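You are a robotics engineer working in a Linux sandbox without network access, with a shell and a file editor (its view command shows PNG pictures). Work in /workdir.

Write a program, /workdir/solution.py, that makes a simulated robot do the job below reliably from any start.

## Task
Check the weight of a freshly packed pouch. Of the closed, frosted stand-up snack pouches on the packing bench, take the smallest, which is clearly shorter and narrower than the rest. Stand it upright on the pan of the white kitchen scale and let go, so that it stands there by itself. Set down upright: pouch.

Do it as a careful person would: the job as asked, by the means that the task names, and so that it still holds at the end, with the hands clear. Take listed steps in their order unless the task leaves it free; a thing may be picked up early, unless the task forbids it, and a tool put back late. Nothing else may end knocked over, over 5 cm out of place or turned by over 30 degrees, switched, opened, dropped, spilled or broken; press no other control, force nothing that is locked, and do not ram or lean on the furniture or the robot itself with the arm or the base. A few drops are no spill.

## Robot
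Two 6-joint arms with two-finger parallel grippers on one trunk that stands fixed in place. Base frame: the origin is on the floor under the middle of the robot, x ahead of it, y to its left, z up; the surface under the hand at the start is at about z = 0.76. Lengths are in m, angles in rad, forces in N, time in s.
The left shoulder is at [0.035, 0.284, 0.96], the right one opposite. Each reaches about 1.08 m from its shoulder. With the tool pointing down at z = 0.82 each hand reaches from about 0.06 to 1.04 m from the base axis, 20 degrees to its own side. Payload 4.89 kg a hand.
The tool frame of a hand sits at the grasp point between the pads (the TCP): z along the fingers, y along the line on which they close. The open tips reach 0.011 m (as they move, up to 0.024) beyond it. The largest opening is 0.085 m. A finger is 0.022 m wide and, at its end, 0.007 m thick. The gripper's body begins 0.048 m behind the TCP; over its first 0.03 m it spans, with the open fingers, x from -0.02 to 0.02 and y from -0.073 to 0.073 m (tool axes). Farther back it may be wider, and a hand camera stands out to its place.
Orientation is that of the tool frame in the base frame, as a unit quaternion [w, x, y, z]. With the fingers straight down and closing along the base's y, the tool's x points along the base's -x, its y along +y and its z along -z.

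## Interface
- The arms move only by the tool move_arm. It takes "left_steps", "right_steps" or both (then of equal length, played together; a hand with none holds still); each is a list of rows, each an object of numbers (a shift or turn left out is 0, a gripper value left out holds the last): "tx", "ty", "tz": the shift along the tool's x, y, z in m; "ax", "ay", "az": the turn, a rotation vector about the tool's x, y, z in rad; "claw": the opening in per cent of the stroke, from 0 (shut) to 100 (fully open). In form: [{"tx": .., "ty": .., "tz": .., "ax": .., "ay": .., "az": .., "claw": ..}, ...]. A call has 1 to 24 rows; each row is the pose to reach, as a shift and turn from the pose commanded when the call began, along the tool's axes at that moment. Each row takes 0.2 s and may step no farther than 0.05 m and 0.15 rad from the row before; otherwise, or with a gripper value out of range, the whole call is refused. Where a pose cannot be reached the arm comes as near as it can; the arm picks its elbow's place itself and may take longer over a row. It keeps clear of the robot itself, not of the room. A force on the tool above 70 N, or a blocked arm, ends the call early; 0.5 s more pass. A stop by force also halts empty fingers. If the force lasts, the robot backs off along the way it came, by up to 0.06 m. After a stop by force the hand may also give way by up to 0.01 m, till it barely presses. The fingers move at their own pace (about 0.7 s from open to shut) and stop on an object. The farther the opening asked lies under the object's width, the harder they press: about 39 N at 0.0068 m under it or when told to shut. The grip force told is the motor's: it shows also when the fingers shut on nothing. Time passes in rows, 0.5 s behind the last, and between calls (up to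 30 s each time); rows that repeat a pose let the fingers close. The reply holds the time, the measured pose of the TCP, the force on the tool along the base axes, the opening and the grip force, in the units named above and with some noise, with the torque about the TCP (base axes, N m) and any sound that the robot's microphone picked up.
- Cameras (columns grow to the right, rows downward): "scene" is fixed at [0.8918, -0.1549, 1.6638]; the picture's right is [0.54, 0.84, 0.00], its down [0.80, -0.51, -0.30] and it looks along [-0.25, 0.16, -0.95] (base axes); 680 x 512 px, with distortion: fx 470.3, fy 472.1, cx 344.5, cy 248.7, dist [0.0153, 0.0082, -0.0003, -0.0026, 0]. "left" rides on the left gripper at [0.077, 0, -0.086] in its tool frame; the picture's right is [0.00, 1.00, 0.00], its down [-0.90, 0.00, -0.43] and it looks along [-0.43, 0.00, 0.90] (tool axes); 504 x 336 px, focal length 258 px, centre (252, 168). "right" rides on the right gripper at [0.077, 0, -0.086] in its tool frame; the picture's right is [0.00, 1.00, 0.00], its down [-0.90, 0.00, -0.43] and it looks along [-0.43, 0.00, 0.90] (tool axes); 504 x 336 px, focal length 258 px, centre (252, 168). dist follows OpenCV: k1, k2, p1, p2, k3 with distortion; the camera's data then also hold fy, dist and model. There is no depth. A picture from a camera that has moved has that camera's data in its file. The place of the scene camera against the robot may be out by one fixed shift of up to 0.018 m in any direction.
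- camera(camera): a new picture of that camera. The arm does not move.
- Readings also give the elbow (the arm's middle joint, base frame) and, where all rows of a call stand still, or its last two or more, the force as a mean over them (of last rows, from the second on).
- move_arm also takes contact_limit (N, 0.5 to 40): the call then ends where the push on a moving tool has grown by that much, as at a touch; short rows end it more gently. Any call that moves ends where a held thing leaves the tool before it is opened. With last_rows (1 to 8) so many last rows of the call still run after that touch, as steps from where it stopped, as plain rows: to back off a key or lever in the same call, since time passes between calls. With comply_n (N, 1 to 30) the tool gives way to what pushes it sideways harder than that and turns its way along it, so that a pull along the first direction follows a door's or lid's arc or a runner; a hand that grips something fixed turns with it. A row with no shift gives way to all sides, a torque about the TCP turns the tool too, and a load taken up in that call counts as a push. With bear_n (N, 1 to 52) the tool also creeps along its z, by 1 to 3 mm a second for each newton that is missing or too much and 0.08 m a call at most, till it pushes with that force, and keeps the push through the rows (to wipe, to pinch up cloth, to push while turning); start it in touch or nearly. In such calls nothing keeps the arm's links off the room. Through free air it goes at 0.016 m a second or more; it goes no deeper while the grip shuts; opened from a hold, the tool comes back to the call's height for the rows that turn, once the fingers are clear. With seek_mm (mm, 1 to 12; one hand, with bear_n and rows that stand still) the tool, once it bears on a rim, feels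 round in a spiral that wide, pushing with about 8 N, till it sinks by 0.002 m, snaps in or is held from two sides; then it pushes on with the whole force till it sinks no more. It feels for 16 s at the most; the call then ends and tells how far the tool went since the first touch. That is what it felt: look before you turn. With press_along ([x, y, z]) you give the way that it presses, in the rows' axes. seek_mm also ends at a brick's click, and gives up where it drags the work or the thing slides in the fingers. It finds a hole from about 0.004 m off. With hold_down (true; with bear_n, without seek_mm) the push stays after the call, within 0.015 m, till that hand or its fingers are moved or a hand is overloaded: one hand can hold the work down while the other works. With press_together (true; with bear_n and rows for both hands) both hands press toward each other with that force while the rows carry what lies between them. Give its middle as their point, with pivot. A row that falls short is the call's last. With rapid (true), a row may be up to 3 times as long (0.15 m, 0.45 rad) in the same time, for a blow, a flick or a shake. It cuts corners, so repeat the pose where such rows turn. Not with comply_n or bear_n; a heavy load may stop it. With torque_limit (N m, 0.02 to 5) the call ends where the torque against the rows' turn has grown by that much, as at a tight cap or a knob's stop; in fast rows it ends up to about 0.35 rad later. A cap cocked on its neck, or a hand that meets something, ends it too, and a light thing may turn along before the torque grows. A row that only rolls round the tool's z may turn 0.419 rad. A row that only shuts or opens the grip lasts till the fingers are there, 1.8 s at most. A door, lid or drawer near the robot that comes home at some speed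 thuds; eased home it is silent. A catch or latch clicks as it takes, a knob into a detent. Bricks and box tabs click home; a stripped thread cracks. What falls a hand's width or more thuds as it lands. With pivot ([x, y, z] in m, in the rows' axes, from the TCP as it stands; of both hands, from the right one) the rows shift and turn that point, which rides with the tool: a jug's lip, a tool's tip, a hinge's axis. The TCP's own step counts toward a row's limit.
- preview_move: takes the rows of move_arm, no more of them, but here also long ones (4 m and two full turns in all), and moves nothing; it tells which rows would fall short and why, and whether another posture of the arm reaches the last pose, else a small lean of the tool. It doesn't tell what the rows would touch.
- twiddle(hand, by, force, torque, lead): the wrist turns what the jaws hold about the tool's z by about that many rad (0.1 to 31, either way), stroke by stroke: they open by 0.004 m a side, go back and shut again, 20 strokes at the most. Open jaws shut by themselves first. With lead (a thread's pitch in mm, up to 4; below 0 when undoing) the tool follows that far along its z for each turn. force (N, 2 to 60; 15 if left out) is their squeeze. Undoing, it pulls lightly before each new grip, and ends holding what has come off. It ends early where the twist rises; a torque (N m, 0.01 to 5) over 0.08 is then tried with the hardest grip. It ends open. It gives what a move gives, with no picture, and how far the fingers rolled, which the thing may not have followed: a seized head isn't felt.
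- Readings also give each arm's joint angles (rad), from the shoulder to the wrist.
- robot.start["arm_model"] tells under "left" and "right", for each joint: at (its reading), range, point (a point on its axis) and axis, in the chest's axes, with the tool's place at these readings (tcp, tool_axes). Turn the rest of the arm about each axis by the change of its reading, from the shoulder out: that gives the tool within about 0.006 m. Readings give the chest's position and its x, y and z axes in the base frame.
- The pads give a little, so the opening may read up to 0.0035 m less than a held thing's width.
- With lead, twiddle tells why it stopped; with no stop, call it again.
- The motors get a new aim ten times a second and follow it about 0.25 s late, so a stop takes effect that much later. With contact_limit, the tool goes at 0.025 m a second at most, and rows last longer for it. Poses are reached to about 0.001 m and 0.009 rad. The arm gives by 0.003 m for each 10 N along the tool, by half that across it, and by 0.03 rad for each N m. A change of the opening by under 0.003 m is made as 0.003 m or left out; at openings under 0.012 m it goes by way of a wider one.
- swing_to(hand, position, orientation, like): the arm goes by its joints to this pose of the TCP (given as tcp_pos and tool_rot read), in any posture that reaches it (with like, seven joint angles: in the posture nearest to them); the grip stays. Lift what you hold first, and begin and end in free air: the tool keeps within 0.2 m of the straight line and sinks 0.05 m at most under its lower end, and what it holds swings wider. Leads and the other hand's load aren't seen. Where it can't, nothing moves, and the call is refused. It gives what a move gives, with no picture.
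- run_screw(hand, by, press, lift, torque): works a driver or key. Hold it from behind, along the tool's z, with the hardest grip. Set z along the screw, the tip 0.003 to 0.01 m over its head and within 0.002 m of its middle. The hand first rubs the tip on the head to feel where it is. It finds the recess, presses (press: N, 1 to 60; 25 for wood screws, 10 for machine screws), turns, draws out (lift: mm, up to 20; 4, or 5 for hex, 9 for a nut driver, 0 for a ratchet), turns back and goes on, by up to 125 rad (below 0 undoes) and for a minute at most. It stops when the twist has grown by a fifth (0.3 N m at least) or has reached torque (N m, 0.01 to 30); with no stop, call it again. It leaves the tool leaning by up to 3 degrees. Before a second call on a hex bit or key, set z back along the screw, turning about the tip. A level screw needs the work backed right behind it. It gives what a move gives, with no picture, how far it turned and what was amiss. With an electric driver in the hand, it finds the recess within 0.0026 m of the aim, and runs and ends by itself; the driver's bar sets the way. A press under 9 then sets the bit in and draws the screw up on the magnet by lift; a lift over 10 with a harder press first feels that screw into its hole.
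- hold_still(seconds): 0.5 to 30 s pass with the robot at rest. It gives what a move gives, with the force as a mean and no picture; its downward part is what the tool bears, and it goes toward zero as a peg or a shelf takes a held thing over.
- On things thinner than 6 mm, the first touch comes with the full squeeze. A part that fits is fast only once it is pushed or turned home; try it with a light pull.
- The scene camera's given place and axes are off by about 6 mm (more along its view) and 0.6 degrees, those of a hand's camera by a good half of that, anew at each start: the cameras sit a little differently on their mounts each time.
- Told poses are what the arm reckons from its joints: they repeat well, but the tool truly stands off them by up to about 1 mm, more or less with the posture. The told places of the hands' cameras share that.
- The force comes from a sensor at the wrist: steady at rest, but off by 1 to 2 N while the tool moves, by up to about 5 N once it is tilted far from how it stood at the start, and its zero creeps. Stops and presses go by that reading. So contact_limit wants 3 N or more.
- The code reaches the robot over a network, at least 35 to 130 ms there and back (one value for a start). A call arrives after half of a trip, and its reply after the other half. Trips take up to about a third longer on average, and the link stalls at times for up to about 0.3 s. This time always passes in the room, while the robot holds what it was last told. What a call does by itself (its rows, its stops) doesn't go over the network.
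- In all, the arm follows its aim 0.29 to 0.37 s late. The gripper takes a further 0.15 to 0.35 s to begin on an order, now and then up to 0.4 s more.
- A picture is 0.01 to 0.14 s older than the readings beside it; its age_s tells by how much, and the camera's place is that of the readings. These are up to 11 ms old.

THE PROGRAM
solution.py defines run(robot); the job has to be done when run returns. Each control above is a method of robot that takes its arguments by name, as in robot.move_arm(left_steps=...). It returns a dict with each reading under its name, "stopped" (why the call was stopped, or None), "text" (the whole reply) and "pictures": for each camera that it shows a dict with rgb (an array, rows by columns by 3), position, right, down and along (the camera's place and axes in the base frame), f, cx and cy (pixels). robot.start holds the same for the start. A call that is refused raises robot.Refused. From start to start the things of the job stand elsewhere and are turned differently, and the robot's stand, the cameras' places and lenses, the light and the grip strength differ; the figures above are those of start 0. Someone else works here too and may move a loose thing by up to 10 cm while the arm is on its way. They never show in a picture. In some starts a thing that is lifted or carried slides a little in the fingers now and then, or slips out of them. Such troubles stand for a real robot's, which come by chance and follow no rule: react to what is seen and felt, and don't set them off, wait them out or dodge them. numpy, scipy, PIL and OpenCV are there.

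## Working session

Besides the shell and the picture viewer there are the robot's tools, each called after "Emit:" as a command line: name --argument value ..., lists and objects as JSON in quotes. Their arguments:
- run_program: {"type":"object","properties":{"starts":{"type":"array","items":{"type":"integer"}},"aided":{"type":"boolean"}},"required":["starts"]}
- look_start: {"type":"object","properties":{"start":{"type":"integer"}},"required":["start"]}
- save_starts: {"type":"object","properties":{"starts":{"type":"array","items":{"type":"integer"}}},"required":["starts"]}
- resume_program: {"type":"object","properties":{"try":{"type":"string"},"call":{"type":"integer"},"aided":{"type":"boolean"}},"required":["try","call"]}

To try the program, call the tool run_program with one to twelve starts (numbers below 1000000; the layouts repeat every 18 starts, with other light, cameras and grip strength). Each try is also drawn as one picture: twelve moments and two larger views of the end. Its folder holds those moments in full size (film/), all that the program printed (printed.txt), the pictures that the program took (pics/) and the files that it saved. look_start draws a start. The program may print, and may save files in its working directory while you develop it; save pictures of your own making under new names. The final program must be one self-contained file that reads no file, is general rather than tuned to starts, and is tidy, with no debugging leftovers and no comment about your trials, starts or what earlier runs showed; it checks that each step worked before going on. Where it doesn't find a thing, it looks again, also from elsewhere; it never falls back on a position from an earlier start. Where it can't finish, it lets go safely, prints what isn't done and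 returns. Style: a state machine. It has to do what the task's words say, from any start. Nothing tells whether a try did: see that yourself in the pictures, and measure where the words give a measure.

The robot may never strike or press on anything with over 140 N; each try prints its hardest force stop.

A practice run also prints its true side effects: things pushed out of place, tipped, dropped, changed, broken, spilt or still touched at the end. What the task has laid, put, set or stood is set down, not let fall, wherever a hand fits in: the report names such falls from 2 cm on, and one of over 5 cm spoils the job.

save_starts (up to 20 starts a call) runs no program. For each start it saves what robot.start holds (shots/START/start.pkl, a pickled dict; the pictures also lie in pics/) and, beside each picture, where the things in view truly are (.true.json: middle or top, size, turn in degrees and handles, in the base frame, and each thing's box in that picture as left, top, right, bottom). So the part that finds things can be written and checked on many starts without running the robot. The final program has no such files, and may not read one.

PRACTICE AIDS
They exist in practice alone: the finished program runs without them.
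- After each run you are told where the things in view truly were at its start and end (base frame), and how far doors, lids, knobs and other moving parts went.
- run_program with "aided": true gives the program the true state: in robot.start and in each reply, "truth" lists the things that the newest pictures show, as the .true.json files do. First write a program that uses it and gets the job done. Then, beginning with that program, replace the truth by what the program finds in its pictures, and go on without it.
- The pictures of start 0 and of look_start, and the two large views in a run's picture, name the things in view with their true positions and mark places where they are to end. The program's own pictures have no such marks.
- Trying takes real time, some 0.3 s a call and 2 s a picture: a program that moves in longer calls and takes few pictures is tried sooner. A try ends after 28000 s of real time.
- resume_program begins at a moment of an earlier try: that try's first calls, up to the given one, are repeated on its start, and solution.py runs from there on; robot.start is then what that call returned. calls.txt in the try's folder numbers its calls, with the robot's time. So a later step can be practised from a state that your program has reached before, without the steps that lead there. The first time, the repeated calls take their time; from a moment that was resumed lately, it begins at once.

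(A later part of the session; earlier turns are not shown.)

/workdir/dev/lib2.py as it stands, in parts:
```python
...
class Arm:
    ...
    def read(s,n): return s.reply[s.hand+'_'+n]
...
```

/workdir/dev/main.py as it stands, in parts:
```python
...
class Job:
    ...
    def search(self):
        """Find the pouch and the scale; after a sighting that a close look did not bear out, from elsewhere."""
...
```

Emit:
run_program --starts '[125,130,136,137,138,139,140,141,142,143,144,145]' --aided true

```text
start 125: the program ran to its end; ended at 62 s after 46 calls; force stops 0; side effects: none; picture: runs/025_start125/film.png
truly, at the start (base frame, m): small unlabelled pink wafer roll pouch middle [0.777, 0.028, 0.827], turned -39.0 degrees; kitchen scale pan top [0.568, 0.15, 0.778], turned -90.0 degrees; memo pad middle [0.729, -0.12, 0.764], turned -110.0 degrees; clear wrapper middle [0.771, -0.09, 0.76], its own corners [[0.738, -0.051, 0.76], [0.73, -0.12, 0.76], [0.805, -0.128, 0.76], [0.812, -0.059, 0.76]], 100% lying open; mains lead plug middle [0.687, 0.503, 0.767], turned -128.0 degrees; tea carton flap middle [0.877, -0.238, 0.768], turned to 52.0 degrees (shut 0.0, open 88.0); kitchen scale middle [0.55, 0.15, 0.769], turned -90.0 degrees; charging cable tip middle [0.814, 0.384, 0.763], turned -122.0 degrees; kitchen scale tare button middle [0.464, 0.095, 0.779], slid to -0.0 (shut 0.0, open 0.002); charging cable middle [0.774, 0.566, 0.763]; foil tea packet middle [0.945, -0.233, 0.77], turned 94.0 degrees; tea carton middle [0.943, -0.234, 0.772], turned 94.0 degrees; jelly cup middle [0.955, -0.164, 0.772], turned -90.0 degrees
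truly, at the end (base frame, m): small unlabelled pink wafer roll pouch middle [0.568, 0.156, 0.845]; kitchen scale pan top [0.568, 0.15, 0.778], turned -90.0 degrees
truly, parts that move: tea carton flap turns from 0 (shut) to 88 (open) degrees: 52 at the start, 52 to 52 on the way, 52 at the end; kitchen scale tare button slides from 0 (shut) to 2 (open) mm: -0 at the start, -0 to -0 on the way, -0 at the end
TRACE [mode 2 d [-58. -47.]] SEARCH ap L pi li ca lo re in ap L pi li ca lo re in co END [ 0.  6. 67.]

start 130: the program ran to its end; ended at 67 s after 49 calls; force stops 0; side effects: none; picture: runs/025_start130/film.png
truly, at the start (base frame, m): small unlabelled pink wafer roll pouch middle [0.693, -0.062, 0.827], turned 129.0 degrees; kitchen scale pan top [0.698, 0.122, 0.778], turned -90.0 degrees; memo pad middle [0.729, -0.22, 0.764], turned -110.0 degrees; mains lead plug middle [0.687, 0.403, 0.767], turned -128.0 degrees; clear wrapper middle [0.771, -0.19, 0.76], its own corners [[0.738, -0.151, 0.76], [0.73, -0.22, 0.76], [0.805, -0.228, 0.76], [0.812, -0.159, 0.76]], 100% lying open; kitchen scale middle [0.68, 0.122, 0.769], turned -90.0 degrees; charging cable tip middle [0.814, 0.284, 0.763], turned -122.0 degrees; kitchen scale tare button middle [0.594, 0.067, 0.779], slid to -0.0 (shut 0.0, open 0.002); charging cable middle [0.774, 0.466, 0.763]; mains lead middle [0.784, 0.506, 0.763]; tea carton flap middle [0.877, -0.338, 0.768], turned to 52.0 degrees (shut 0.0, open 88.0)
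truly, at the end (base frame, m): small unlabelled pink wafer roll pouch middle [0.705, 0.12, 0.845]; kitchen scale pan top [0.698, 0.122, 0.778], turned -90.0 degrees
truly, parts that move: kitchen scale tare button slides from 0 (shut) to 2 (open) mm: -0 at the start, -0 to -0 on the way, -0 at the end; tea carton flap turns from 0 (shut) to 88 (open) degrees: 52 at the start, 52 to 52 on the way, 52 at the end
TRACE [mode 2 d [87. 50.]] SEARCH ap L pi li ca {-2,4/-2,7} {-8,8/-8,9} lo re in ap L pi li ca lo re in co END [ 7. -2. 67.]

start 136: the program ran to its end; ended at 38 s after 27 calls; force stops 0; side effects: none; picture: runs/025_start136/film.png
truly, at the start (base frame, m): small unlabelled pink wafer roll pouch middle [0.801, 0.096, 0.828], turned 7.0 degrees; kitchen scale pan top [0.698, 0.233, 0.778], turned -90.0 degrees; memo pad middle [0.729, -0.17, 0.764], turned -110.0 degrees; clear wrapper middle [0.771, -0.14, 0.76], its own corners [[0.738, -0.101, 0.76], [0.73, -0.17, 0.76], [0.805, -0.178, 0.76], [0.812, -0.109, 0.76]], 100% lying open; mains lead plug middle [0.687, 0.453, 0.767], turned -128.0 degrees; tea carton flap middle [0.877, -0.288, 0.768], turned to 52.0 degrees (shut 0.0, open 88.0); kitchen scale tare button middle [0.594, 0.178, 0.779], slid to -0.0 (shut 0.0, open 0.002); kitchen scale middle [0.68, 0.233, 0.769], turned -90.0 degrees; jelly cup middle [0.955, -0.214, 0.772], turned -90.0 degrees; foil tea packet middle [0.945, -0.283, 0.77], turned 94.0 degrees; tea carton middle [0.943, -0.284, 0.772], turned 94.0 degrees; charging cable middle [0.774, 0.516, 0.763]
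truly, at the end (base frame, m): small unlabelled pink wafer roll pouch middle [0.69, 0.219, 0.845]; kitchen scale pan top [0.698, 0.233, 0.778], turned -90.0 degrees
truly, parts that move: tea carton flap turns from 0 (shut) to 88 (open) degrees: 52 at the start, 52 to 52 on the way, 52 at the end; kitchen scale tare button slides from 0 (shut) to 2 (open) mm: -0 at the start, -0 to -0 on the way, -0 at the end
TRACE [mode 2 d [ 18. -91.]] SEARCH ap L pi li ca lo re in co END [ -8. -14.  67.]

start 137: the program ran to its end; ended at 40 s after 27 calls; force stops 0; side effects: none; picture: runs/025_start137/film.png
truly, at the start (base frame, m): small unlabelled pink wafer roll pouch middle [0.777, 0.055, 0.827], turned 139.0 degrees; kitchen scale pan top [0.748, 0.228, 0.778], turned -90.0 degrees; memo pad middle [0.779, -0.12, 0.764], turned -110.0 degrees; mains lead plug middle [0.737, 0.503, 0.767], turned -128.0 degrees; kitchen scale tare button middle [0.644, 0.173, 0.779], slid to -0.0 (shut 0.0, open 0.002); clear wrapper middle [0.821, -0.09, 0.76], its own corners [[0.788, -0.051, 0.76], [0.78, -0.12, 0.76], [0.855, -0.128, 0.76], [0.862, -0.059, 0.76]], 100% lying open; charging cable middle [0.824, 0.566, 0.763]; charging cable tip middle [0.864, 0.384, 0.763], turned -122.0 degrees; kitchen scale middle [0.73, 0.228, 0.769], turned -90.0 degrees; mains lead middle [0.834, 0.606, 0.763]; mains lead connector middle [0.747, 0.721, 0.766], turned 90.0 degrees
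truly, at the end (base frame, m): small unlabelled pink wafer roll pouch middle [0.76, 0.219, 0.845]; kitchen scale pan top [0.748, 0.228, 0.778], turned -90.0 degrees
truly, parts that move: kitchen scale tare button slides from 0 (shut) to 2 (open) mm: -0 at the start, -0 to -0 on the way, -0 at the end; tea carton flap turns from 0 (shut) to 88 (open) degrees: 52 at the start, 52 to 52 on the way, 52 at the end
TRACE [mode 2 d [-78.  27.]] SEARCH ap L pi li ca lo re in co END [12. -9. 67.]

start 138: the program ran to its end; ended at 56 s after 41 calls; force stops 0; side effects: none; picture: runs/025_start138/film.png
truly, at the start (base frame, m): small unlabelled pink wafer roll pouch middle [0.813, 0.0, 0.827], turned -168.0 degrees; kitchen scale pan top [0.58, 0.1, 0.778], turned -90.0 degrees; memo pad middle [0.779, -0.17, 0.764], turned -110.0 degrees; mains lead plug middle [0.737, 0.453, 0.767], turned -128.0 degrees; clear wrapper middle [0.821, -0.14, 0.76], its own corners [[0.788, -0.101, 0.76], [0.78, -0.17, 0.76], [0.855, -0.178, 0.76], [0.862, -0.109, 0.76]], 100% lying open; charging cable middle [0.824, 0.516, 0.763]; charging cable tip middle [0.864, 0.334, 0.763], turned -122.0 degrees; kitchen scale tare button middle [0.476, 0.045, 0.779], slid to -0.0 (shut 0.0, open 0.002); mains lead middle [0.834, 0.556, 0.763]; tea carton flap middle [0.927, -0.288, 0.768], turned to 52.0 degrees (shut 0.0, open 88.0); kitchen scale middle [0.562, 0.1, 0.769], turned -90.0 degrees; mains lead connector middle [0.747, 0.671, 0.766], turned 90.0 degrees; foil tea packet middle [0.995, -0.283, 0.77], turned 94.0 degrees; tea carton middle [0.993, -0.284, 0.772], turned 94.0 degrees; jelly cup middle [1.005, -0.214, 0.772], turned -90.0 degrees
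truly, at the end (base frame, m): small unlabelled pink wafer roll pouch middle [0.585, 0.108, 0.845]; kitchen scale pan top [0.58, 0.1, 0.778], turned -90.0 degrees
truly, parts that move: kitchen scale tare button slides from 0 (shut) to 2 (open) mm: -0 at the start, -0 to -0 on the way, -0 at the end; tea carton flap turns from 0 (shut) to 88 (open) degrees: 52 at the start, 52 to 52 on the way, 52 at the end
TRACE [mode 2 d [  8. -99.]] SEARCH ap R pi li <SLIP z0.938> RECOVER ap R pi li ca lo re in co END [ 5.  8. 67.]

start 139: the program ran to its end; ended at 45 s after 28 calls; force stops 0; side effects: none; picture: runs/025_start139/film.png
truly, at the start (base frame, m): small unlabelled pink wafer roll pouch middle [0.861, -0.363, 0.828], turned 11.0 degrees; kitchen scale pan top [0.561, 0.1, 0.778], turned -90.0 degrees; memo pad middle [0.679, -0.17, 0.764], turned -110.0 degrees; kitchen scale middle [0.543, 0.1, 0.769], turned -90.0 degrees; kitchen scale tare button middle [0.457, 0.045, 0.779], slid to -0.0 (shut 0.0, open 0.002); clear wrapper middle [0.721, -0.139, 0.76], its own corners [[0.688, -0.101, 0.76], [0.68, -0.17, 0.76], [0.755, -0.178, 0.76], [0.762, -0.109, 0.76]], 100% lying open; tea carton flap middle [0.827, -0.288, 0.768], turned to 52.0 degrees (shut 0.0, open 88.0); foil tea packet middle [0.895, -0.283, 0.77], turned 94.0 degrees; tea carton middle [0.893, -0.283, 0.772], turned 94.0 degrees
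truly, at the end (base frame, m): small unlabelled pink wafer roll pouch middle [0.562, 0.106, 0.845]; kitchen scale pan top [0.561, 0.1, 0.778], turned -90.0 degrees
truly, parts that move: kitchen scale tare button slides from 0 (shut) to 2 (open) mm: -0 at the start, -0 to -0 on the way, -0 at the end; tea carton flap turns from 0 (shut) to 88 (open) degrees: 52 at the start, 52 to 52 on the way, 52 at the end
TRACE [mode 2 d [ 6. 89.]] SEARCH ap R pi li ca {16,0/13,-5} lo re in co END [ 1.  6. 67.]

start 140: the program ran to its end; ended at 46 s after 28 calls; force stops 0; side effects: none; picture: runs/025_start140/film.png
truly, at the start (base frame, m): small unlabelled pink wafer roll pouch middle [0.743, -0.267, 0.828], turned 27.0 degrees; kitchen scale pan top [0.648, 0.286, 0.778], turned -90.0 degrees; kitchen scale middle [0.63, 0.286, 0.769], turned -90.0 degrees; charging cable tip middle [0.764, 0.384, 0.763], turned -122.0 degrees; kitchen scale tare button middle [0.544, 0.231, 0.779], slid to -0.0 (shut 0.0, open 0.002); mains lead plug middle [0.637, 0.503, 0.767], turned -128.0 degrees; memo pad middle [0.679, -0.12, 0.764], turned -110.0 degrees; charging cable middle [0.724, 0.566, 0.763]; tea carton flap middle [0.827, -0.238, 0.768], turned to 52.0 degrees (shut 0.0, open 88.0); clear wrapper middle [0.721, -0.09, 0.76], its own corners [[0.688, -0.051, 0.76], [0.68, -0.12, 0.76], [0.755, -0.128, 0.76], [0.762, -0.059, 0.76]], 100% lying open; spiral biscuit middle [0.987, 0.316, 0.827], turned -95.0 degrees; spiral biscuit middle [0.993, 0.304, 0.825], turned -82.0 degrees; open pouch middle [1.017, 0.286, 0.856]; mains lead middle [0.734, 0.606, 0.763]; spiral biscuit middle [0.997, 0.32, 0.81], turned -99.0 degrees; spiral biscuit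 middle [1.018, 0.289, 0.84], turned -82.0 degrees
truly, at the end (base frame, m): small unlabelled pink wafer roll pouch middle [0.642, 0.276, 0.845]; kitchen scale pan top [0.648, 0.286, 0.778], turned -90.0 degrees
truly, parts that move: kitchen scale tare button slides from 0 (shut) to 2 (open) mm: -0 at the start, -0 to -0 on the way, -0 at the end; tea carton flap turns from 0 (shut) to 88 (open) degrees: 52 at the start, 52 to 52 on the way, 52 at the end
TRACE [mode 2 d [-86. -56.]] SEARCH ap R0,15 pi li ca {0,6/-2,8} {2,6/3,8} lo re in co END [ -6. -10.  67.]

start 141: the program ran to its end; ended at 39 s after 27 calls; force stops 0; side effects: none; picture: runs/025_start141/film.png
truly, at the start (base frame, m): small unlabelled pink wafer roll pouch middle [0.773, 0.009, 0.828], turned 172.0 degrees; kitchen scale pan top [0.605, 0.1, 0.778], turned -90.0 degrees; kitchen scale middle [0.587, 0.1, 0.769], turned -90.0 degrees; kitchen scale tare button middle [0.501, 0.045, 0.779], slid to -0.0 (shut 0.0, open 0.002); memo pad middle [0.729, -0.17, 0.764], turned -110.0 degrees; clear wrapper middle [0.771, -0.14, 0.76], its own corners [[0.738, -0.101, 0.76], [0.73, -0.17, 0.76], [0.805, -0.178, 0.76], [0.812, -0.109, 0.76]], 100% lying open; mains lead plug middle [0.687, 0.453, 0.767], turned -128.0 degrees; charging cable tip middle [0.814, 0.334, 0.763], turned -122.0 degrees
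truly, at the end (base frame, m): small unlabelled pink wafer roll pouch middle [0.609, 0.099, 0.845]; kitchen scale pan top [0.605, 0.1, 0.778], turned -90.0 degrees
truly, parts that move: kitchen scale tare button slides from 0 (shut) to 2 (open) mm: -0 at the start, -0 to -0 on the way, -0 at the end
TRACE [mode 2 d [101.  11.]] SEARCH ap L pi li ca lo re in co END [ 4. -1. 67.]

start 142: the program ran to its end; ended at 38 s after 27 calls; force stops 0; side effects: none; picture: runs/025_start142/film.png
truly, at the start (base frame, m): small unlabelled pink wafer roll pouch middle [0.797, -0.03, 0.827], turned 89.0 degrees; kitchen scale pan top [0.614, 0.05, 0.778], turned -90.0 degrees; kitchen scale tare button middle [0.51, -0.005, 0.779], slid to -0.0 (shut 0.0, open 0.002); kitchen scale middle [0.596, 0.05, 0.769], turned -90.0 degrees; mains lead plug middle [0.737, 0.403, 0.767], turned -128.0 degrees; memo pad middle [0.779, -0.22, 0.764], turned -110.0 degrees
truly, at the end (base frame, m): small unlabelled pink wafer roll pouch middle [0.625, 0.045, 0.845]; kitchen scale pan top [0.614, 0.05, 0.778], turned -90.0 degrees
truly, parts that move: kitchen scale tare button slides from 0 (shut) to 2 (open) mm: -0 at the start, -0 to -0 on the way, -0 at the end
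TRACE [mode 2 d [-75. -11.]] SEARCH ap L pi li ca lo re in co END [11. -5. 67.]

start 143: the program ran to its end; ended at 38 s after 27 calls; force stops 0; side effects: none; picture: runs/025_start143/film.png
truly, at the start (base frame, m): small unlabelled pink wafer roll pouch middle [0.777, 0.028, 0.827], turned -39.0 degrees; kitchen scale pan top [0.568, 0.15, 0.778], turned -90.0 degrees; memo pad middle [0.729, -0.12, 0.764], turned -110.0 degrees; kitchen scale tare button middle [0.464, 0.095, 0.779], slid to -0.0 (shut 0.0, open 0.002); clear wrapper middle [0.771, -0.09, 0.76], its own corners [[0.738, -0.051, 0.76], [0.73, -0.12, 0.76], [0.805, -0.128, 0.76], [0.812, -0.059, 0.76]], 100% lying open; mains lead plug middle [0.687, 0.503, 0.767], turned -128.0 degrees; kitchen scale middle [0.55, 0.15, 0.769], turned -90.0 degrees; charging cable tip middle [0.814, 0.384, 0.763], turned -122.0 degrees; charging cable middle [0.774, 0.566, 0.763]; tea carton flap middle [0.877, -0.238, 0.768], turned to 52.0 degrees (shut 0.0, open 88.0); mains lead middle [0.784, 0.606, 0.763]
truly, at the end (base frame, m): small unlabelled pink wafer roll pouch middle [0.562, 0.152, 0.845]; kitchen scale pan top [0.568, 0.15, 0.778], turned -90.0 degrees
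truly, parts that move: kitchen scale tare button slides from 0 (shut) to 2 (open) mm: -0 at the start, -0 to -0 on the way, -0 at the end; tea carton flap turns from 0 (shut) to 88 (open) degrees: 52 at the start, 52 to 52 on the way, 52 at the end
TRACE [mode 2 d [ 80. -56.]] SEARCH ap L pi li ca lo re in co END [-6.  2. 67.]

start 144: the program ran to its end; ended at 39 s after 27 calls; force stops 0; side effects: none; picture: runs/025_start144/film.png
truly, at the start (base frame, m): small unlabelled pink wafer roll pouch middle [0.908, -0.149, 0.828], turned -125.0 degrees; kitchen scale pan top [0.69, 0.1, 0.778], turned -90.0 degrees; mains lead plug middle [0.737, 0.453, 0.767], turned -128.0 degrees; kitchen scale middle [0.672, 0.1, 0.769], turned -90.0 degrees; charging cable tip middle [0.864, 0.334, 0.763], turned -122.0 degrees; kitchen scale tare button middle [0.586, 0.045, 0.779], slid to -0.0 (shut 0.0, open 0.002); charging cable middle [0.824, 0.516, 0.763]; mains lead middle [0.834, 0.556, 0.763]; memo pad middle [0.779, -0.17, 0.764], turned -110.0 degrees; clear wrapper middle [0.821, -0.14, 0.76], its own corners [[0.788, -0.101, 0.76], [0.78, -0.17, 0.76], [0.855, -0.178, 0.76], [0.862, -0.109, 0.76]], 100% lying open
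truly, at the end (base frame, m): small unlabelled pink wafer roll pouch middle [0.687, 0.105, 0.845]; kitchen scale pan top [0.69, 0.1, 0.778], turned -90.0 degrees
truly, parts that move: kitchen scale tare button slides from 0 (shut) to 2 (open) mm: -0 at the start, -0 to -0 on the way, -0 at the end; tea carton flap turns from 0 (shut) to 88 (open) degrees: 52 at the start, 52 to 52 on the way, 52 at the end
TRACE [mode 2 d [ 59. -48.]] SEARCH ap R0,10 pi li ca lo re in co END [-3.  5. 67.]

start 145: the program ran to its end; ended at 42 s after 29 calls; force stops 0; side effects: none; picture: runs/025_start145/film.png
truly, at the start (base frame, m): small unlabelled pink wafer roll pouch middle [0.732, -0.026, 0.827], turned 151.0 degrees; kitchen scale pan top [0.698, 0.185, 0.778], turned -90.0 degrees; mains lead plug middle [0.687, 0.453, 0.767], turned -128.0 degrees; memo pad middle [0.729, -0.17, 0.764], turned -110.0 degrees; charging cable tip middle [0.814, 0.334, 0.763], turned -122.0 degrees; kitchen scale tare button middle [0.594, 0.13, 0.779], slid to -0.0 (shut 0.0, open 0.002); clear wrapper middle [0.771, -0.14, 0.76], its own corners [[0.738, -0.101, 0.76], [0.73, -0.17, 0.76], [0.805, -0.178, 0.76], [0.812, -0.109, 0.76]], 100% lying open; charging cable middle [0.774, 0.516, 0.763]; kitchen scale middle [0.68, 0.185, 0.769], turned -90.0 degrees; mains lead middle [0.784, 0.556, 0.763]; mains lead connector middle [0.697, 0.671, 0.766], turned 90.0 degrees
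truly, at the end (base frame, m): small unlabelled pink wafer roll pouch middle [0.696, 0.187, 0.845]; kitchen scale pan top [0.698, 0.185, 0.778], turned -90.0 degrees
truly, parts that move: kitchen scale tare button slides from 0 (shut) to 2 (open) mm: -0 at the start, -0 to -0 on the way, -0 at the end
TRACE [mode 2 d [-58.  91.]] SEARCH ap L L pi li ca lo re in co END [-2.  2. 67.]
```

```bash
cd /workdir && for s in 125 130; do sed -n '/STATE lift/,/STATE approach/p' runs/025_start$s/trace.txt | head -26 | cut -c1-150; echo; done
```

```text
STATE lift
  11 t=15.2 l [0.7724 0.0311 0.9377] op 0.0013 g 37 F [-0.3, -0.4, -0.9] pouch [0.775, 0.028, 0.872] rel [ 4. -1.] below 66 
  slide [ 1. -0.  0.] /4,1
STATE carry
  13 t=20.3 l [0.4939 0.0846 0.9379] op 0.0013 g 37 F [-0.6, 0.1, 0.4] pouch [0.489, 0.086, 0.87] rel [-3. -4.] below 68 
  slide [-4. -1.  4.] /-5,4
  scale: [0.57 0.15] yaw 1 left err [2. 0.]
  15 t=22.9 l [0.5697 0.1509 0.9421] op 0.0013 g 37 F [-0.5, -0.9, 0.1] pouch [0.568, 0.158, 0.874] rel [-6.  4.] below 68 
  slide [-6.  2.  2.] /-8,3
  scale: [0.569 0.156] yaw 3 left err [1. 6.]
STATE lower
  17 t=25.0 l [0.5783 0.1483 0.9201] op 0.0013 g 37 F [-0.37, -0.43, 0.04] pouch [0.57, 0.155, 0.854] rel [-11.  -1.] below 66 
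  18 t=26.7 l [0.5779 0.1481 0.9164] op 0.0013 g 37 F [-0.22, 0.01, 0.11] pouch [0.57, 0.155, 0.851] rel [-10.  -0.] below 65 
  19 t=28.2 l [0.5782 0.1482 0.9132] op 0.0013 g 37 F [-0.4, -0.02, 0.97] pouch [0.569, 0.155, 0.849] rel [-11.  -1.] below 64 
STATE release
  20 t=29.9 l [0.5782 0.1482 0.9132] op 0.0140 g 0 F [-0.34, -0.02, 0.87] pouch [0.552, 0.167, 0.845] rel [-32.  -4.] below 68 
  21 t=31.8 l [0.5782 0.1482 0.9132] op 0.0596 g 0 F [-0.36, -0.03, 0.8] pouch [0.552, 0.167, 0.845] rel [-32.  -4.] below 68 
  22 t=33.1 l [0.5779 0.1484 0.9579] op 0.0596 g 0 F [-0.7, -0.3, -0.3] pouch [0.552, 0.167, 0.845] rel [-32.  -4.] below 113 
  23 t=34.5 l [0.5606 0.1648 1.0105] op 0.0851 g 0 F [-0.8, 0.2, 0.2] pouch [0.552, 0.167, 0.845] rel [-8. -4.] below 165 
STATE inspect
  scale: [0.569 0.155] yaw 1 left err [1. 5.]
  pouch: [0.551 0.169] yaw 138 floor 0.778 standing 0.76 err [ 3. -1.] true [0.552, 0.167, 0.845]
STATE approach
STATE lift
  33 t=44.4 l [0.5492 0.1719 0.9375] op 0.0013 g 37 F [-1.0, -0.7, -0.4] pouch [0.549, 0.171, 0.871] rel [ 0. -1.] below 66 
  slide [-1.  1.  0.] /2,2

STATE lift
  11 t=15.7 l [ 0.697  -0.0618  0.9383] op 0.0016 g 24 F [0.4, -0.2, -1.0] pouch [0.699, -0.065, 0.868] rel [ 4. -1.] below 70 
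  slide [-0.  0.  4.] /1,5
STATE carry
  13 t=20.5 l [0.8052 0.1706 0.9421] op 0.0016 g 24 F [0.0, -0.5, 0.0] pouch [0.805, 0.173, 0.87] rel [-1.  2.] below 72 
  slide [-2.  1.  4.] /-2,7
  scale: none left
  scale: [0.698 0.12 ] yaw -0 right err [ 0. -2.]
  16 t=23.5 l [0.6985 0.1202 0.942 ] op 0.0012 g 24 F [0.4, 0.6, -0.1] pouch [0.691, 0.125, 0.868] rel [-9. -2.] below 74 
  slide [-8.  1.  8.] /-8,9
  scale: [0.701 0.122] yaw -1 left err [3. 0.]
STATE lower
  18 t=25.7 l [0.7126 0.1115 0.9261] op 0.0012 g 23 F [0.07, -0.08, -0.44] pouch [0.714, 0.109, 0.854] rel [ 3. -1.] below 72 
  19 t=27.5 l [0.7127 0.1114 0.9223] op 0.0016 g 24 F [0.17, 0.09, -0.31] pouch [0.718, 0.106, 0.851] rel [8. 0.] below 71 
  20 t=29.1 l [0.7126 0.1114 0.9191] op 0.0016 g 24 F [0.29, 0.03, -0.11] pouch [0.719, 0.106, 0.849] rel [8. 1.] below 70 
  21 t=30.7 l [0.7126 0.1114 0.9161] op 0.0012 g 24 F [0.01, 0.11, 0.38] pouch [0.72, 0.105, 0.849] rel [10.  1.] below 67 
STATE release
  22 t=32.2 l [0.7126 0.1114 0.916 ] op 0.0140 g 0 F [-0.02, 0.12, 0.36] pouch [0.729, 0.099, 0.845] rel [20.  3.] below 71 
  23 t=34.6 l [0.7126 0.1113 0.916 ] op 0.0600 g 0 F [-0.06, 0.13, 0.41] pouch [0.729, 0.099, 0.845] rel [20.  3.] below 71 
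  24 t=36.0 l [0.7126 0.1114 0.958 ] op 0.0600 g 0 F [0.0, -0.2, -0.3] pouch [0.729, 0.099, 0.845] rel [20.  3.] below 113 
  25 t=37.4 l [0.6928 0.1314 1.0103] op 0.0851 g 0 F [-0.1, 0.5, 0.4] pouch [0.729, 0.099, 0.845] rel [48.  3.] below 165 
STATE inspect
  scale: [0.702 0.122] yaw -1 left err [ 4. -0.]
  pouch: [0.731 0.101] yaw -43 floor 0.778 standing 0.85 err [-0.  3.] true [0.729, 0.099, 0.845]
STATE approach
STATE lift
```

```bash
cd /workdir && cp dev/main.py solution.py && python3 - <<'E'
import ast,re,collections
s=open('solution.py').read(); t=ast.parse(s)
names=[]
for n in ast.walk(t):
    if isinstance(n,(ast.FunctionDef,ast.ClassDef)): names.append(n.name)
    if isinstance(n,ast.Name) and isinstance(n.ctx,ast.Store): names.append(n.id)
    if isinstance(n,ast.alias): names.append(n.asname or n.name)
    if isinstance(n,ast.arg): names.append(n.arg)
print('used once:',[n for n in sorted(set(names)) if len(re.findall(r'\b'+re.escape(n)+r'\b',s))<2])
print([l for l in s.splitlines() if re.search(r'truth|open\(|pickle|sleep|start \d|trial',l)])
print(len(s.splitlines()),max(map(len,s.splitlines())))
E
```

```text
used once: ['approach', 'carry', 'confirm', 'give_up', 'inspect', 'lift', 'recover', 'release', 'scoop', 'search', 'stand_up', 'survey']
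[]
843 117
```

Emit:
run_program --starts '[1008,1009,1010,1011,1012,1013,1014,1015,1016,1017,1018,1019]'

```text
start 1008: the program ran to its end; ended at 38 s after 25 calls; force stops 0; side effects: none; picture: runs/026_start1008/film.png
truly, at the start (base frame, m): small unlabelled pink wafer roll pouch middle [0.908, -0.149, 0.828], turned -125.0 degrees; kitchen scale pan top [0.69, 0.1, 0.778], turned -90.0 degrees; mains lead plug middle [0.737, 0.453, 0.767], turned -128.0 degrees; charging cable tip middle [0.864, 0.334, 0.763], turned -122.0 degrees; memo pad middle [0.779, -0.17, 0.764], turned -110.0 degrees; kitchen scale middle [0.672, 0.1, 0.769], turned -90.0 degrees; charging cable middle [0.824, 0.516, 0.763]; clear wrapper middle [0.821, -0.14, 0.76], its own corners [[0.788, -0.101, 0.76], [0.78, -0.17, 0.76], [0.855, -0.178, 0.76], [0.862, -0.109, 0.76]], 100% lying open; kitchen scale tare button middle [0.586, 0.045, 0.779], slid to -0.0 (shut 0.0, open 0.002); mains lead middle [0.834, 0.556, 0.763]; tea carton flap middle [0.927, -0.288, 0.768], turned to 52.0 degrees (shut 0.0, open 88.0); mains lead connector middle [0.747, 0.671, 0.766], turned 90.0 degrees; foil tea packet middle [0.995, -0.283, 0.77], turned 94.0 degrees; tea carton middle [0.993, -0.284, 0.772], turned 94.0 degrees; jelly cup middle [1.005, -0.214, 0.772], turned -90.0 degrees
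truly, at the end (base frame, m): small unlabelled pink wafer roll pouch middle [0.693, 0.101, 0.845]; kitchen scale pan top [0.69, 0.1, 0.778], turned -90.0 degrees
truly, parts that move: kitchen scale tare button slides from 0 (shut) to 2 (open) mm: -0 at the start, -0 to -0 on the way, -0 at the end; tea carton flap turns from 0 (shut) to 88 (open) degrees: 52 at the start, 52 to 52 on the way, 52 at the end
Done: the small pouch stands on the scale's pan.

start 1009: the program ran to its end; ended at 38 s after 25 calls; force stops 0; side effects: none; picture: runs/026_start1009/film.png
truly, at the start (base frame, m): small unlabelled pink wafer roll pouch middle [0.732, -0.026, 0.827], turned 151.0 degrees; kitchen scale pan top [0.698, 0.185, 0.778], turned -90.0 degrees; mains lead plug middle [0.687, 0.453, 0.767], turned -128.0 degrees; charging cable middle [0.774, 0.516, 0.763]; charging cable tip middle [0.814, 0.334, 0.763], turned -122.0 degrees; kitchen scale middle [0.68, 0.185, 0.769], turned -90.0 degrees; mains lead middle [0.784, 0.556, 0.763]; kitchen scale tare button middle [0.594, 0.13, 0.779], slid to -0.0 (shut 0.0, open 0.002); mains lead connector middle [0.697, 0.671, 0.766], turned 90.0 degrees; memo pad middle [0.729, -0.17, 0.764], turned -110.0 degrees; clear wrapper middle [0.771, -0.14, 0.76], its own corners [[0.738, -0.101, 0.76], [0.73, -0.17, 0.76], [0.805, -0.178, 0.76], [0.812, -0.109, 0.76]], 100% lying open; charging cable plug middle [0.709, 0.745, 0.763], turned 113.0 degrees
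truly, at the end (base frame, m): small unlabelled pink wafer roll pouch middle [0.7, 0.185, 0.845]; kitchen scale pan top [0.698, 0.185, 0.778], turned -90.0 degrees
truly, parts that move: kitchen scale tare button slides from 0 (shut) to 2 (open) mm: -0 at the start, -0 to -0 on the way, -0 at the end
Done: the small pouch stands on the scale's pan.

start 1010: the program ran to its end; ended at 110 s after 90 calls; force stops 0; side effects: none; picture: runs/026_start1010/film.png
truly, at the start (base frame, m): small unlabelled pink wafer roll pouch middle [0.795, -0.104, 0.827], turned 9.0 degrees; kitchen scale pan top [0.692, 0.05, 0.778], turned -90.0 degrees; kitchen scale tare button middle [0.588, -0.005, 0.779], slid to -0.0 (shut 0.0, open 0.002); kitchen scale middle [0.674, 0.05, 0.769], turned -90.0 degrees; mains lead plug middle [0.737, 0.403, 0.767], turned -128.0 degrees; memo pad middle [0.779, -0.22, 0.764], turned -110.0 degrees
truly, at the end (base frame, m): small unlabelled pink wafer roll pouch middle [0.692, 0.043, 0.845]; kitchen scale pan top [0.692, 0.05, 0.778], turned -90.0 degrees
truly, parts that move: kitchen scale tare button slides from 0 (shut) to 2 (open) mm: -0 at the start, -0 to -0 on the way, -0 at the end; tea carton flap turns from 0 (shut) to 88 (open) degrees: 52 at the start, 52 to 52 on the way, 52 at the end
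LIFT: stopped in row 7 (right hand): the held thing left the tool; the commanded pose is now the measured one
LIFT: stopped in row 5 (right hand): the held thing left the tool; the commanded pose is now the measured one
Done: the small pouch stands on the scale's pan.

start 1011: the program ran to its end; ended at 51 s after 38 calls; force stops 0; side effects: none; picture: runs/026_start1011/film.png
truly, at the start (base frame, m): small unlabelled pink wafer roll pouch middle [0.769, -0.017, 0.827], turned 165.0 degrees; kitchen scale pan top [0.566, 0.05, 0.778], turned -90.0 degrees; kitchen scale middle [0.548, 0.05, 0.769], turned -90.0 degrees; kitchen scale tare button middle [0.462, -0.005, 0.779], slid to -0.0 (shut 0.0, open 0.002); mains lead plug middle [0.687, 0.403, 0.767], turned -128.0 degrees; memo pad middle [0.729, -0.22, 0.764], turned -110.0 degrees; clear wrapper middle [0.771, -0.189, 0.76], its own corners [[0.738, -0.151, 0.76], [0.73, -0.22, 0.76], [0.805, -0.228, 0.76], [0.812, -0.159, 0.76]], 100% lying open; charging cable tip middle [0.814, 0.284, 0.763], turned -122.0 degrees; charging cable middle [0.774, 0.466, 0.763]
truly, at the end (base frame, m): small unlabelled pink wafer roll pouch middle [0.569, 0.053, 0.845]; kitchen scale pan top [0.566, 0.05, 0.778], turned -90.0 degrees
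truly, parts that move: kitchen scale tare button slides from 0 (shut) to 2 (open) mm: -0 at the start, -0 to -0 on the way, -0 at the end
LIFT: stopped in row 7 (left hand): the held thing left the tool; the commanded pose is now the measured one
Done: the small pouch stands on the scale's pan.

start 1012: the program ran to its end; ended at 38 s after 27 calls; force stops 0; side effects: none; picture: runs/026_start1012/film.png
truly, at the start (base frame, m): small unlabelled pink wafer roll pouch middle [0.693, -0.062, 0.827], turned 129.0 degrees; kitchen scale pan top [0.698, 0.122, 0.778], turned -90.0 degrees; mains lead plug middle [0.687, 0.403, 0.767], turned -128.0 degrees; charging cable middle [0.774, 0.466, 0.763]; memo pad middle [0.729, -0.22, 0.764], turned -110.0 degrees; charging cable tip middle [0.814, 0.284, 0.763], turned -122.0 degrees; mains lead middle [0.784, 0.506, 0.763]; clear wrapper middle [0.771, -0.19, 0.76], its own corners [[0.738, -0.151, 0.76], [0.73, -0.22, 0.76], [0.805, -0.228, 0.76], [0.812, -0.159, 0.76]], 100% lying open; tea carton flap middle [0.877, -0.338, 0.768], turned to 52.0 degrees (shut 0.0, open 88.0); kitchen scale middle [0.68, 0.122, 0.769], turned -90.0 degrees; mains lead connector middle [0.697, 0.621, 0.766], turned 90.0 degrees; tea carton middle [0.943, -0.334, 0.772], turned 94.0 degrees; foil tea packet middle [0.945, -0.333, 0.77], turned 94.0 degrees; kitchen scale tare button middle [0.594, 0.067, 0.779], slid to -0.0 (shut 0.0, open 0.002); jelly cup middle [0.955, -0.264, 0.772], turned -90.0 degrees; charging cable plug middle [0.709, 0.695, 0.763], turned 113.0 degrees
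truly, at the end (base frame, m): small unlabelled pink wafer roll pouch middle [0.691, 0.127, 0.845]; kitchen scale pan top [0.698, 0.122, 0.778], turned -90.0 degrees
truly, parts that move: tea carton flap turns from 0 (shut) to 88 (open) degrees: 52 at the start, 52 to 52 on the way, 52 at the end; kitchen scale tare button slides from 0 (shut) to 2 (open) mm: -0 at the start, -0 to -0 on the way, -0 at the end
Done: the small pouch stands on the scale's pan.

start 1013: the program ran to its end; ended at 41 s after 28 calls; force stops 0; side effects: none; picture: runs/026_start1013/film.png
truly, at the start (base frame, m): small unlabelled pink wafer roll pouch middle [0.921, -0.118, 0.828], turned -23.0 degrees; kitchen scale pan top [0.631, 0.1, 0.778], turned -90.0 degrees; kitchen scale middle [0.613, 0.1, 0.769], turned -90.0 degrees; kitchen scale tare button middle [0.527, 0.045, 0.779], slid to -0.0 (shut 0.0, open 0.002); mains lead plug middle [0.687, 0.453, 0.767], turned -128.0 degrees; charging cable tip middle [0.814, 0.334, 0.763], turned -122.0 degrees; memo pad middle [0.729, -0.17, 0.764], turned -110.0 degrees; clear wrapper middle [0.771, -0.14, 0.76], its own corners [[0.738, -0.101, 0.76], [0.73, -0.17, 0.76], [0.805, -0.178, 0.76], [0.812, -0.109, 0.76]], 100% lying open; tea carton flap middle [0.877, -0.288, 0.768], turned to 52.0 degrees (shut 0.0, open 88.0); charging cable middle [0.774, 0.516, 0.763]; mains lead middle [0.784, 0.556, 0.763]
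truly, at the end (base frame, m): small unlabelled pink wafer roll pouch middle [0.637, 0.086, 0.845]; kitchen scale pan top [0.631, 0.1, 0.778], turned -90.0 degrees
truly, parts that move: kitchen scale tare button slides from 0 (shut) to 2 (open) mm: -0 at the start, -0 to -0 on the way, -0 at the end; tea carton flap turns from 0 (shut) to 88 (open) degrees: 52 at the start, 52 to 52 on the way, 52 at the end
Done: the small pouch stands on the scale's pan.

start 1014: the program ran to its end; ended at 38 s after 24 calls; force stops 0; side effects: none; picture: runs/026_start1014/film.png
truly, at the start (base frame, m): small unlabelled pink wafer roll pouch middle [0.777, -0.033, 0.827], turned 76.0 degrees; kitchen scale pan top [0.698, 0.149, 0.778], turned -90.0 degrees; memo pad middle [0.729, -0.22, 0.764], turned -110.0 degrees; clear wrapper middle [0.771, -0.19, 0.76], its own corners [[0.738, -0.151, 0.76], [0.73, -0.22, 0.76], [0.805, -0.228, 0.76], [0.812, -0.159, 0.76]], 100% lying open; mains lead plug middle [0.687, 0.403, 0.767], turned -128.0 degrees; kitchen scale middle [0.68, 0.149, 0.769], turned -90.0 degrees; kitchen scale tare button middle [0.594, 0.094, 0.779], slid to -0.0 (shut 0.0, open 0.002); tea carton flap middle [0.877, -0.338, 0.768], turned to 52.0 degrees (shut 0.0, open 88.0); charging cable tip middle [0.814, 0.284, 0.763], turned -122.0 degrees; charging cable middle [0.774, 0.466, 0.763]; mains lead middle [0.784, 0.506, 0.763]; jelly cup middle [0.955, -0.264, 0.772], turned -90.0 degrees; tea carton middle [0.943, -0.334, 0.772], turned 94.0 degrees; foil tea packet middle [0.945, -0.333, 0.77], turned 94.0 degrees; mains lead connector middle [0.697, 0.621, 0.766], turned 90.0 degrees; spiral biscuit middle [1.002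, -0.087, 0.791], turned 128.0 degrees
truly, at the end (base frame, m): small unlabelled pink wafer roll pouch middle [0.712, 0.151, 0.845]; kitchen scale pan top [0.698, 0.149, 0.778], turned -90.0 degrees
truly, parts that move: kitchen scale tare button slides from 0 (shut) to 2 (open) mm: -0 at the start, -0 to -0 on the way, -0 at the end; tea carton flap turns from 0 (shut) to 88 (open) degrees: 52 at the start, 52 to 52 on the way, 52 at the end
Done: the small pouch stands on the scale's pan.

start 1015: the program ran to its end; ended at 40 s after 24 calls; force stops 0; side effects: none; picture: runs/026_start1015/film.png
truly, at the start (base frame, m): small unlabelled pink wafer roll pouch middle [0.81, -0.289, 0.828], turned 6.0 degrees; kitchen scale pan top [0.698, 0.247, 0.778], turned -90.0 degrees; kitchen scale tare button middle [0.594, 0.192, 0.779], slid to -0.0 (shut 0.0, open 0.002); kitchen scale middle [0.68, 0.247, 0.769], turned -90.0 degrees; memo pad middle [0.729, -0.12, 0.764], turned -110.0 degrees; clear wrapper middle [0.771, -0.09, 0.76], its own corners [[0.738, -0.051, 0.76], [0.73, -0.12, 0.76], [0.805, -0.128, 0.76], [0.812, -0.059, 0.76]], 100% lying open; tea carton flap middle [0.877, -0.238, 0.768], turned to 52.0 degrees (shut 0.0, open 88.0); tea carton middle [0.943, -0.234, 0.772], turned 94.0 degrees; foil tea packet middle [0.945, -0.233, 0.77], turned 94.0 degrees; jelly cup middle [0.955, -0.164, 0.772], turned -90.0 degrees; charging cable tip middle [0.814, 0.384, 0.763], turned -122.0 degrees; mains lead plug middle [0.687, 0.503, 0.767], turned -128.0 degrees
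truly, at the end (base frame, m): small unlabelled pink wafer roll pouch middle [0.688, 0.235, 0.845]; kitchen scale pan top [0.698, 0.247, 0.778], turned -90.0 degrees
truly, parts that move: kitchen scale tare button slides from 0 (shut) to 2 (open) mm: -0 at the start, -0 to -0 on the way, -0 at the end; tea carton flap turns from 0 (shut) to 88 (open) degrees: 52 at the start, 52 to 52 on the way, 52 at the end
Done: the small pouch stands on the scale's pan.

start 1016: the program ran to its end; ended at 37 s after 25 calls; force stops 0; side effects: none; picture: runs/026_start1016/film.png
truly, at the start (base frame, m): small unlabelled pink wafer roll pouch middle [0.761, 0.019, 0.827], turned -155.0 degrees; kitchen scale pan top [0.549, 0.1, 0.778], turned -90.0 degrees; kitchen scale middle [0.531, 0.1, 0.769], turned -90.0 degrees; kitchen scale tare button middle [0.445, 0.045, 0.779], slid to -0.0 (shut 0.0, open 0.002); memo pad middle [0.729, -0.17, 0.764], turned -110.0 degrees; clear wrapper middle [0.771, -0.139, 0.76], its own corners [[0.738, -0.101, 0.76], [0.73, -0.17, 0.76], [0.805, -0.178, 0.76], [0.812, -0.109, 0.76]], 100% lying open
truly, at the end (base frame, m): small unlabelled pink wafer roll pouch middle [0.543, 0.101, 0.845]; kitchen scale pan top [0.549, 0.1, 0.778], turned -90.0 degrees
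truly, parts that move: kitchen scale tare button slides from 0 (shut) to 2 (open) mm: -0 at the start, -0 to -0 on the way, -0 at the end
Done: the small pouch stands on the scale's pan.

start 1017: the program ran to its end; ended at 43 s after 27 calls; force stops 0; side effects: none; picture: runs/026_start1017/film.png
truly, at the start (base frame, m): small unlabelled pink wafer roll pouch middle [0.926, -0.084, 0.83], turned 120.0 degrees; kitchen scale pan top [0.805, 0.1, 0.778], turned -90.0 degrees; memo pad middle [0.779, -0.17, 0.764], turned -110.0 degrees; kitchen scale tare button middle [0.701, 0.045, 0.779], slid to -0.0 (shut 0.0, open 0.002); clear wrapper middle [0.821, -0.14, 0.76], its own corners [[0.788, -0.101, 0.76], [0.78, -0.17, 0.76], [0.855, -0.178, 0.76], [0.862, -0.109, 0.76]], 100% lying open; mains lead plug middle [0.737, 0.453, 0.767], turned -128.0 degrees; kitchen scale middle [0.787, 0.1, 0.769], turned -90.0 degrees; charging cable tip middle [0.864, 0.334, 0.763], turned -122.0 degrees; charging cable middle [0.824, 0.516, 0.763]
truly, at the end (base frame, m): small unlabelled pink wafer roll pouch middle [0.801, 0.098, 0.845]; kitchen scale pan top [0.805, 0.1, 0.778], turned -90.0 degrees
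truly, parts that move: kitchen scale tare button slides from 0 (shut) to 2 (open) mm: -0 at the start, -0 to -0 on the way, -0 at the end
Done: the small pouch stands on the scale's pan.

start 1018: the program ran to its end; ended at 35 s after 25 calls; force stops 0; side effects: none; picture: runs/026_start1018/film.png
truly, at the start (base frame, m): small unlabelled pink wafer roll pouch middle [0.801, 0.096, 0.828], turned 7.0 degrees; kitchen scale pan top [0.698, 0.233, 0.778], turned -90.0 degrees; mains lead plug middle [0.687, 0.453, 0.767], turned -128.0 degrees; memo pad middle [0.729, -0.17, 0.764], turned -110.0 degrees; charging cable middle [0.774, 0.516, 0.763]; clear wrapper middle [0.771, -0.14, 0.76], its own corners [[0.738, -0.101, 0.76], [0.73, -0.17, 0.76], [0.805, -0.178, 0.76], [0.812, -0.109, 0.76]], 100% lying open; mains lead middle [0.784, 0.556, 0.763]; charging cable tip middle [0.814, 0.334, 0.763], turned -122.0 degrees; kitchen scale middle [0.68, 0.233, 0.769], turned -90.0 degrees; mains lead connector middle [0.697, 0.671, 0.766], turned 90.0 degrees; kitchen scale tare button middle [0.594, 0.178, 0.779], slid to -0.0 (shut 0.0, open 0.002); charging cable plug middle [0.709, 0.745, 0.763], turned 113.0 degrees
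truly, at the end (base frame, m): small unlabelled pink wafer roll pouch middle [0.695, 0.23, 0.845]; kitchen scale pan top [0.698, 0.233, 0.778], turned -90.0 degrees
truly, parts that move: kitchen scale tare button slides from 0 (shut) to 2 (open) mm: -0 at the start, -0 to -0 on the way, -0 at the end
Done: the small pouch stands on the scale's pan.

start 1019: the program ran to its end; ended at 40 s after 27 calls; force stops 0; side effects: none; picture: runs/026_start1019/film.png
truly, at the start (base frame, m): small unlabelled pink wafer roll pouch middle [0.777, 0.055, 0.827], turned 139.0 degrees; kitchen scale pan top [0.748, 0.228, 0.778], turned -90.0 degrees; kitchen scale tare button middle [0.644, 0.173, 0.779], slid to -0.0 (shut 0.0, open 0.002); kitchen scale middle [0.73, 0.228, 0.769], turned -90.0 degrees; mains lead plug middle [0.737, 0.503, 0.767], turned -128.0 degrees; memo pad middle [0.779, -0.12, 0.764], turned -110.0 degrees; clear wrapper middle [0.821, -0.09, 0.76], its own corners [[0.788, -0.051, 0.76], [0.78, -0.12, 0.76], [0.855, -0.128, 0.76], [0.862, -0.059, 0.76]], 100% lying open; charging cable tip middle [0.864, 0.384, 0.763], turned -122.0 degrees; charging cable middle [0.824, 0.566, 0.763]
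truly, at the end (base frame, m): small unlabelled pink wafer roll pouch middle [0.76, 0.234, 0.845]; kitchen scale pan top [0.748, 0.228, 0.778], turned -90.0 degrees
truly, parts that move: kitchen scale tare button slides from 0 (shut) to 2 (open) mm: -0 at the start, -0 to -0 on the way, -0 at the end; tea carton flap turns from 0 (shut) to 88 (open) degrees: 52 at the start, 52 to 52 on the way, 52 at the end
Done: the small pouch stands on the scale's pan.
```

View /workdir/runs/026_start1010/film.png

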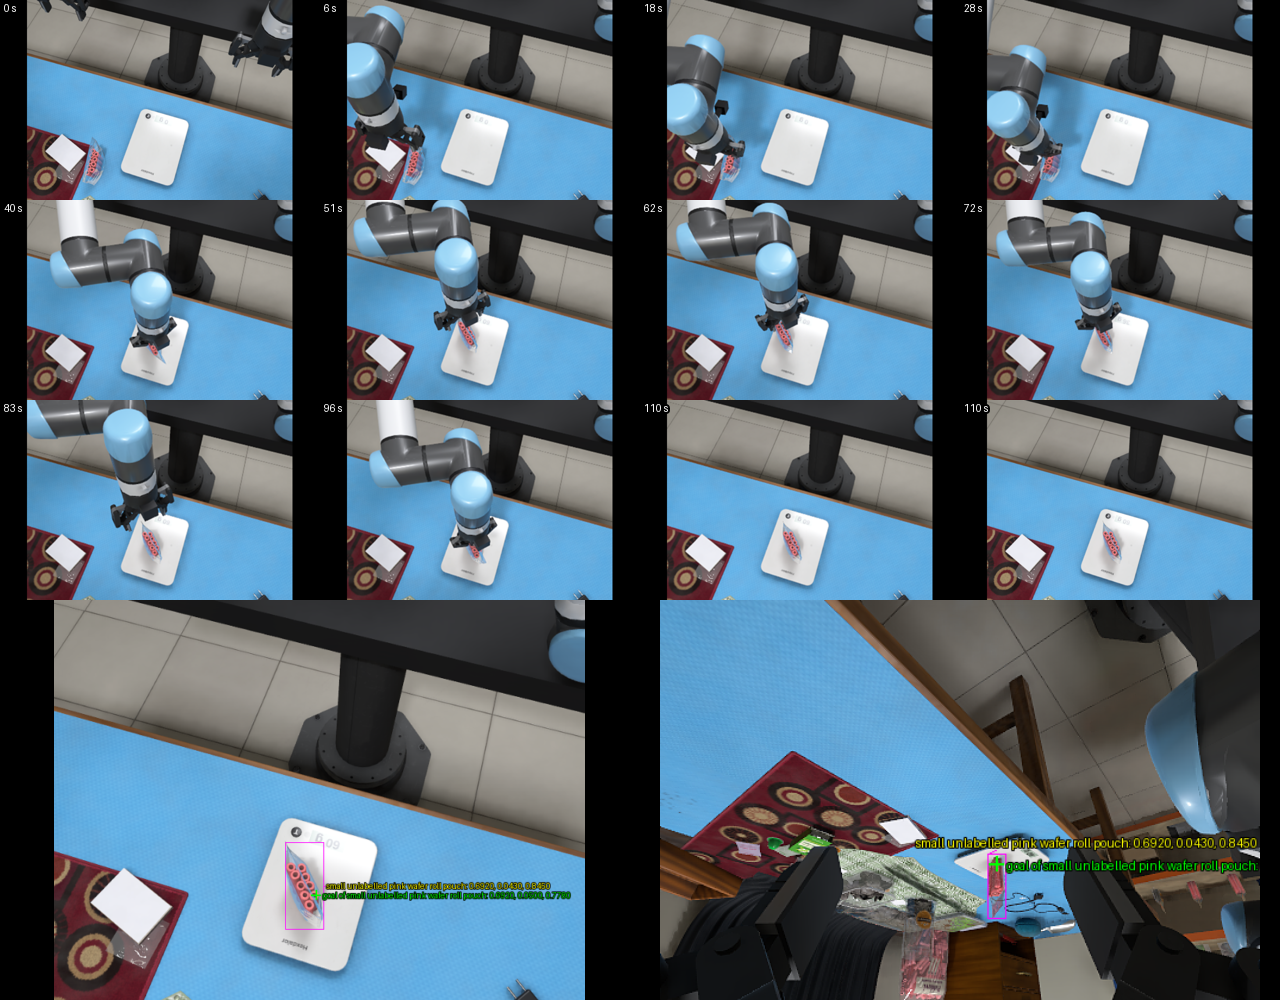

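```bash
cd /workdir && ls runs/026_start1010 runs/026_start1010/film; cut -c1-170 runs/026_start1010/calls.txt | head -95
```

```text
runs/026_start1010:
calls.txt
film
film.png
pics
printed.txt
solution.py

runs/026_start1010/film:
00_0s.png
01_6s.png
02_18s.png
03_28s.png
04_40s.png
05_51s.png
06_62s.png
07_72s.png
08_83s.png
09_96s.png
10_110s.png
11_110s.png
1 0.1 s camera
2 3.4 s move_arm
3 5.9 s move_arm
4 6.0 s camera
5 7.4 s move_arm
6 7.5 s camera
7 9.9 s move_arm
8 10.0 s camera
9 12.4 s move_arm
10 12.5 s camera
11 14.3 s move_arm
12 16.0 s move_arm
13 18.1 s move_arm
14 19.3 s move_arm
15 20.6 s move_arm
16 20.7 s camera
17 21.7 s move_arm
18 21.8 s camera
19 23.2 s move_arm
20 23.3 s camera
21 25.7 s move_arm
22 25.8 s camera
23 28.4 s move_arm
24 28.5 s camera
25 30.7 s move_arm
26 30.8 s camera
27 34.3 s move_arm
28 34.4 s camera
29 36.6 s move_arm
30 38.3 s move_arm
31 39.9 s move_arm
32 41.4 s move_arm
33 43.1 s move_arm
34 45.4 s move_arm
35 46.8 s move_arm
36 48.1 s move_arm
37 48.2 s camera
38 49.4 s move_arm
39 49.5 s camera
40 51.0 s move_arm
41 51.1 s camera
42 53.6 s move_arm
43 53.7 s camera
44 56.2 s move_arm
45 56.3 s camera
46 58.0 s move_arm
47 59.7 s move_arm
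48 61.8 s move_arm
49 62.7 s move_arm
50 64.0 s move_arm
51 64.1 s camera
52 65.2 s move_arm
53 65.3 s camera
54 66.8 s move_arm
55 66.9 s camera
56 69.4 s move_arm
57 69.5 s camera
58 71.9 s move_arm
59 72.0 s camera
60 73.8 s move_arm
61 73.8 s camera
62 75.4 s move_arm
63 77.3 s move_arm
64 79.3 s move_arm
65 80.2 s move_arm
66 81.5 s move_arm
67 81.6 s camera
68 82.7 s move_arm
69 82.8 s camera
70 84.2 s move_arm
71 84.3 s camera
72 86.8 s move_arm
73 86.9 s camera
74 89.6 s move_arm
75 89.7 s camera
76 91.4 s move_arm
77 91.5 s camera
78 92.5 s move_arm
79 92.6 s camera
80 94.6 s move_arm
81 96.3 s move_arm
82 97.8 s move_arm
83 99.3 s move_arm
84 101.1 s move_arm
85 103.0 s move_arm
86 104.3 s move_arm
87 105.6 s move_arm
88 105.7 s camera
89 110.2 s move_arm
90 110.3 s camera
```

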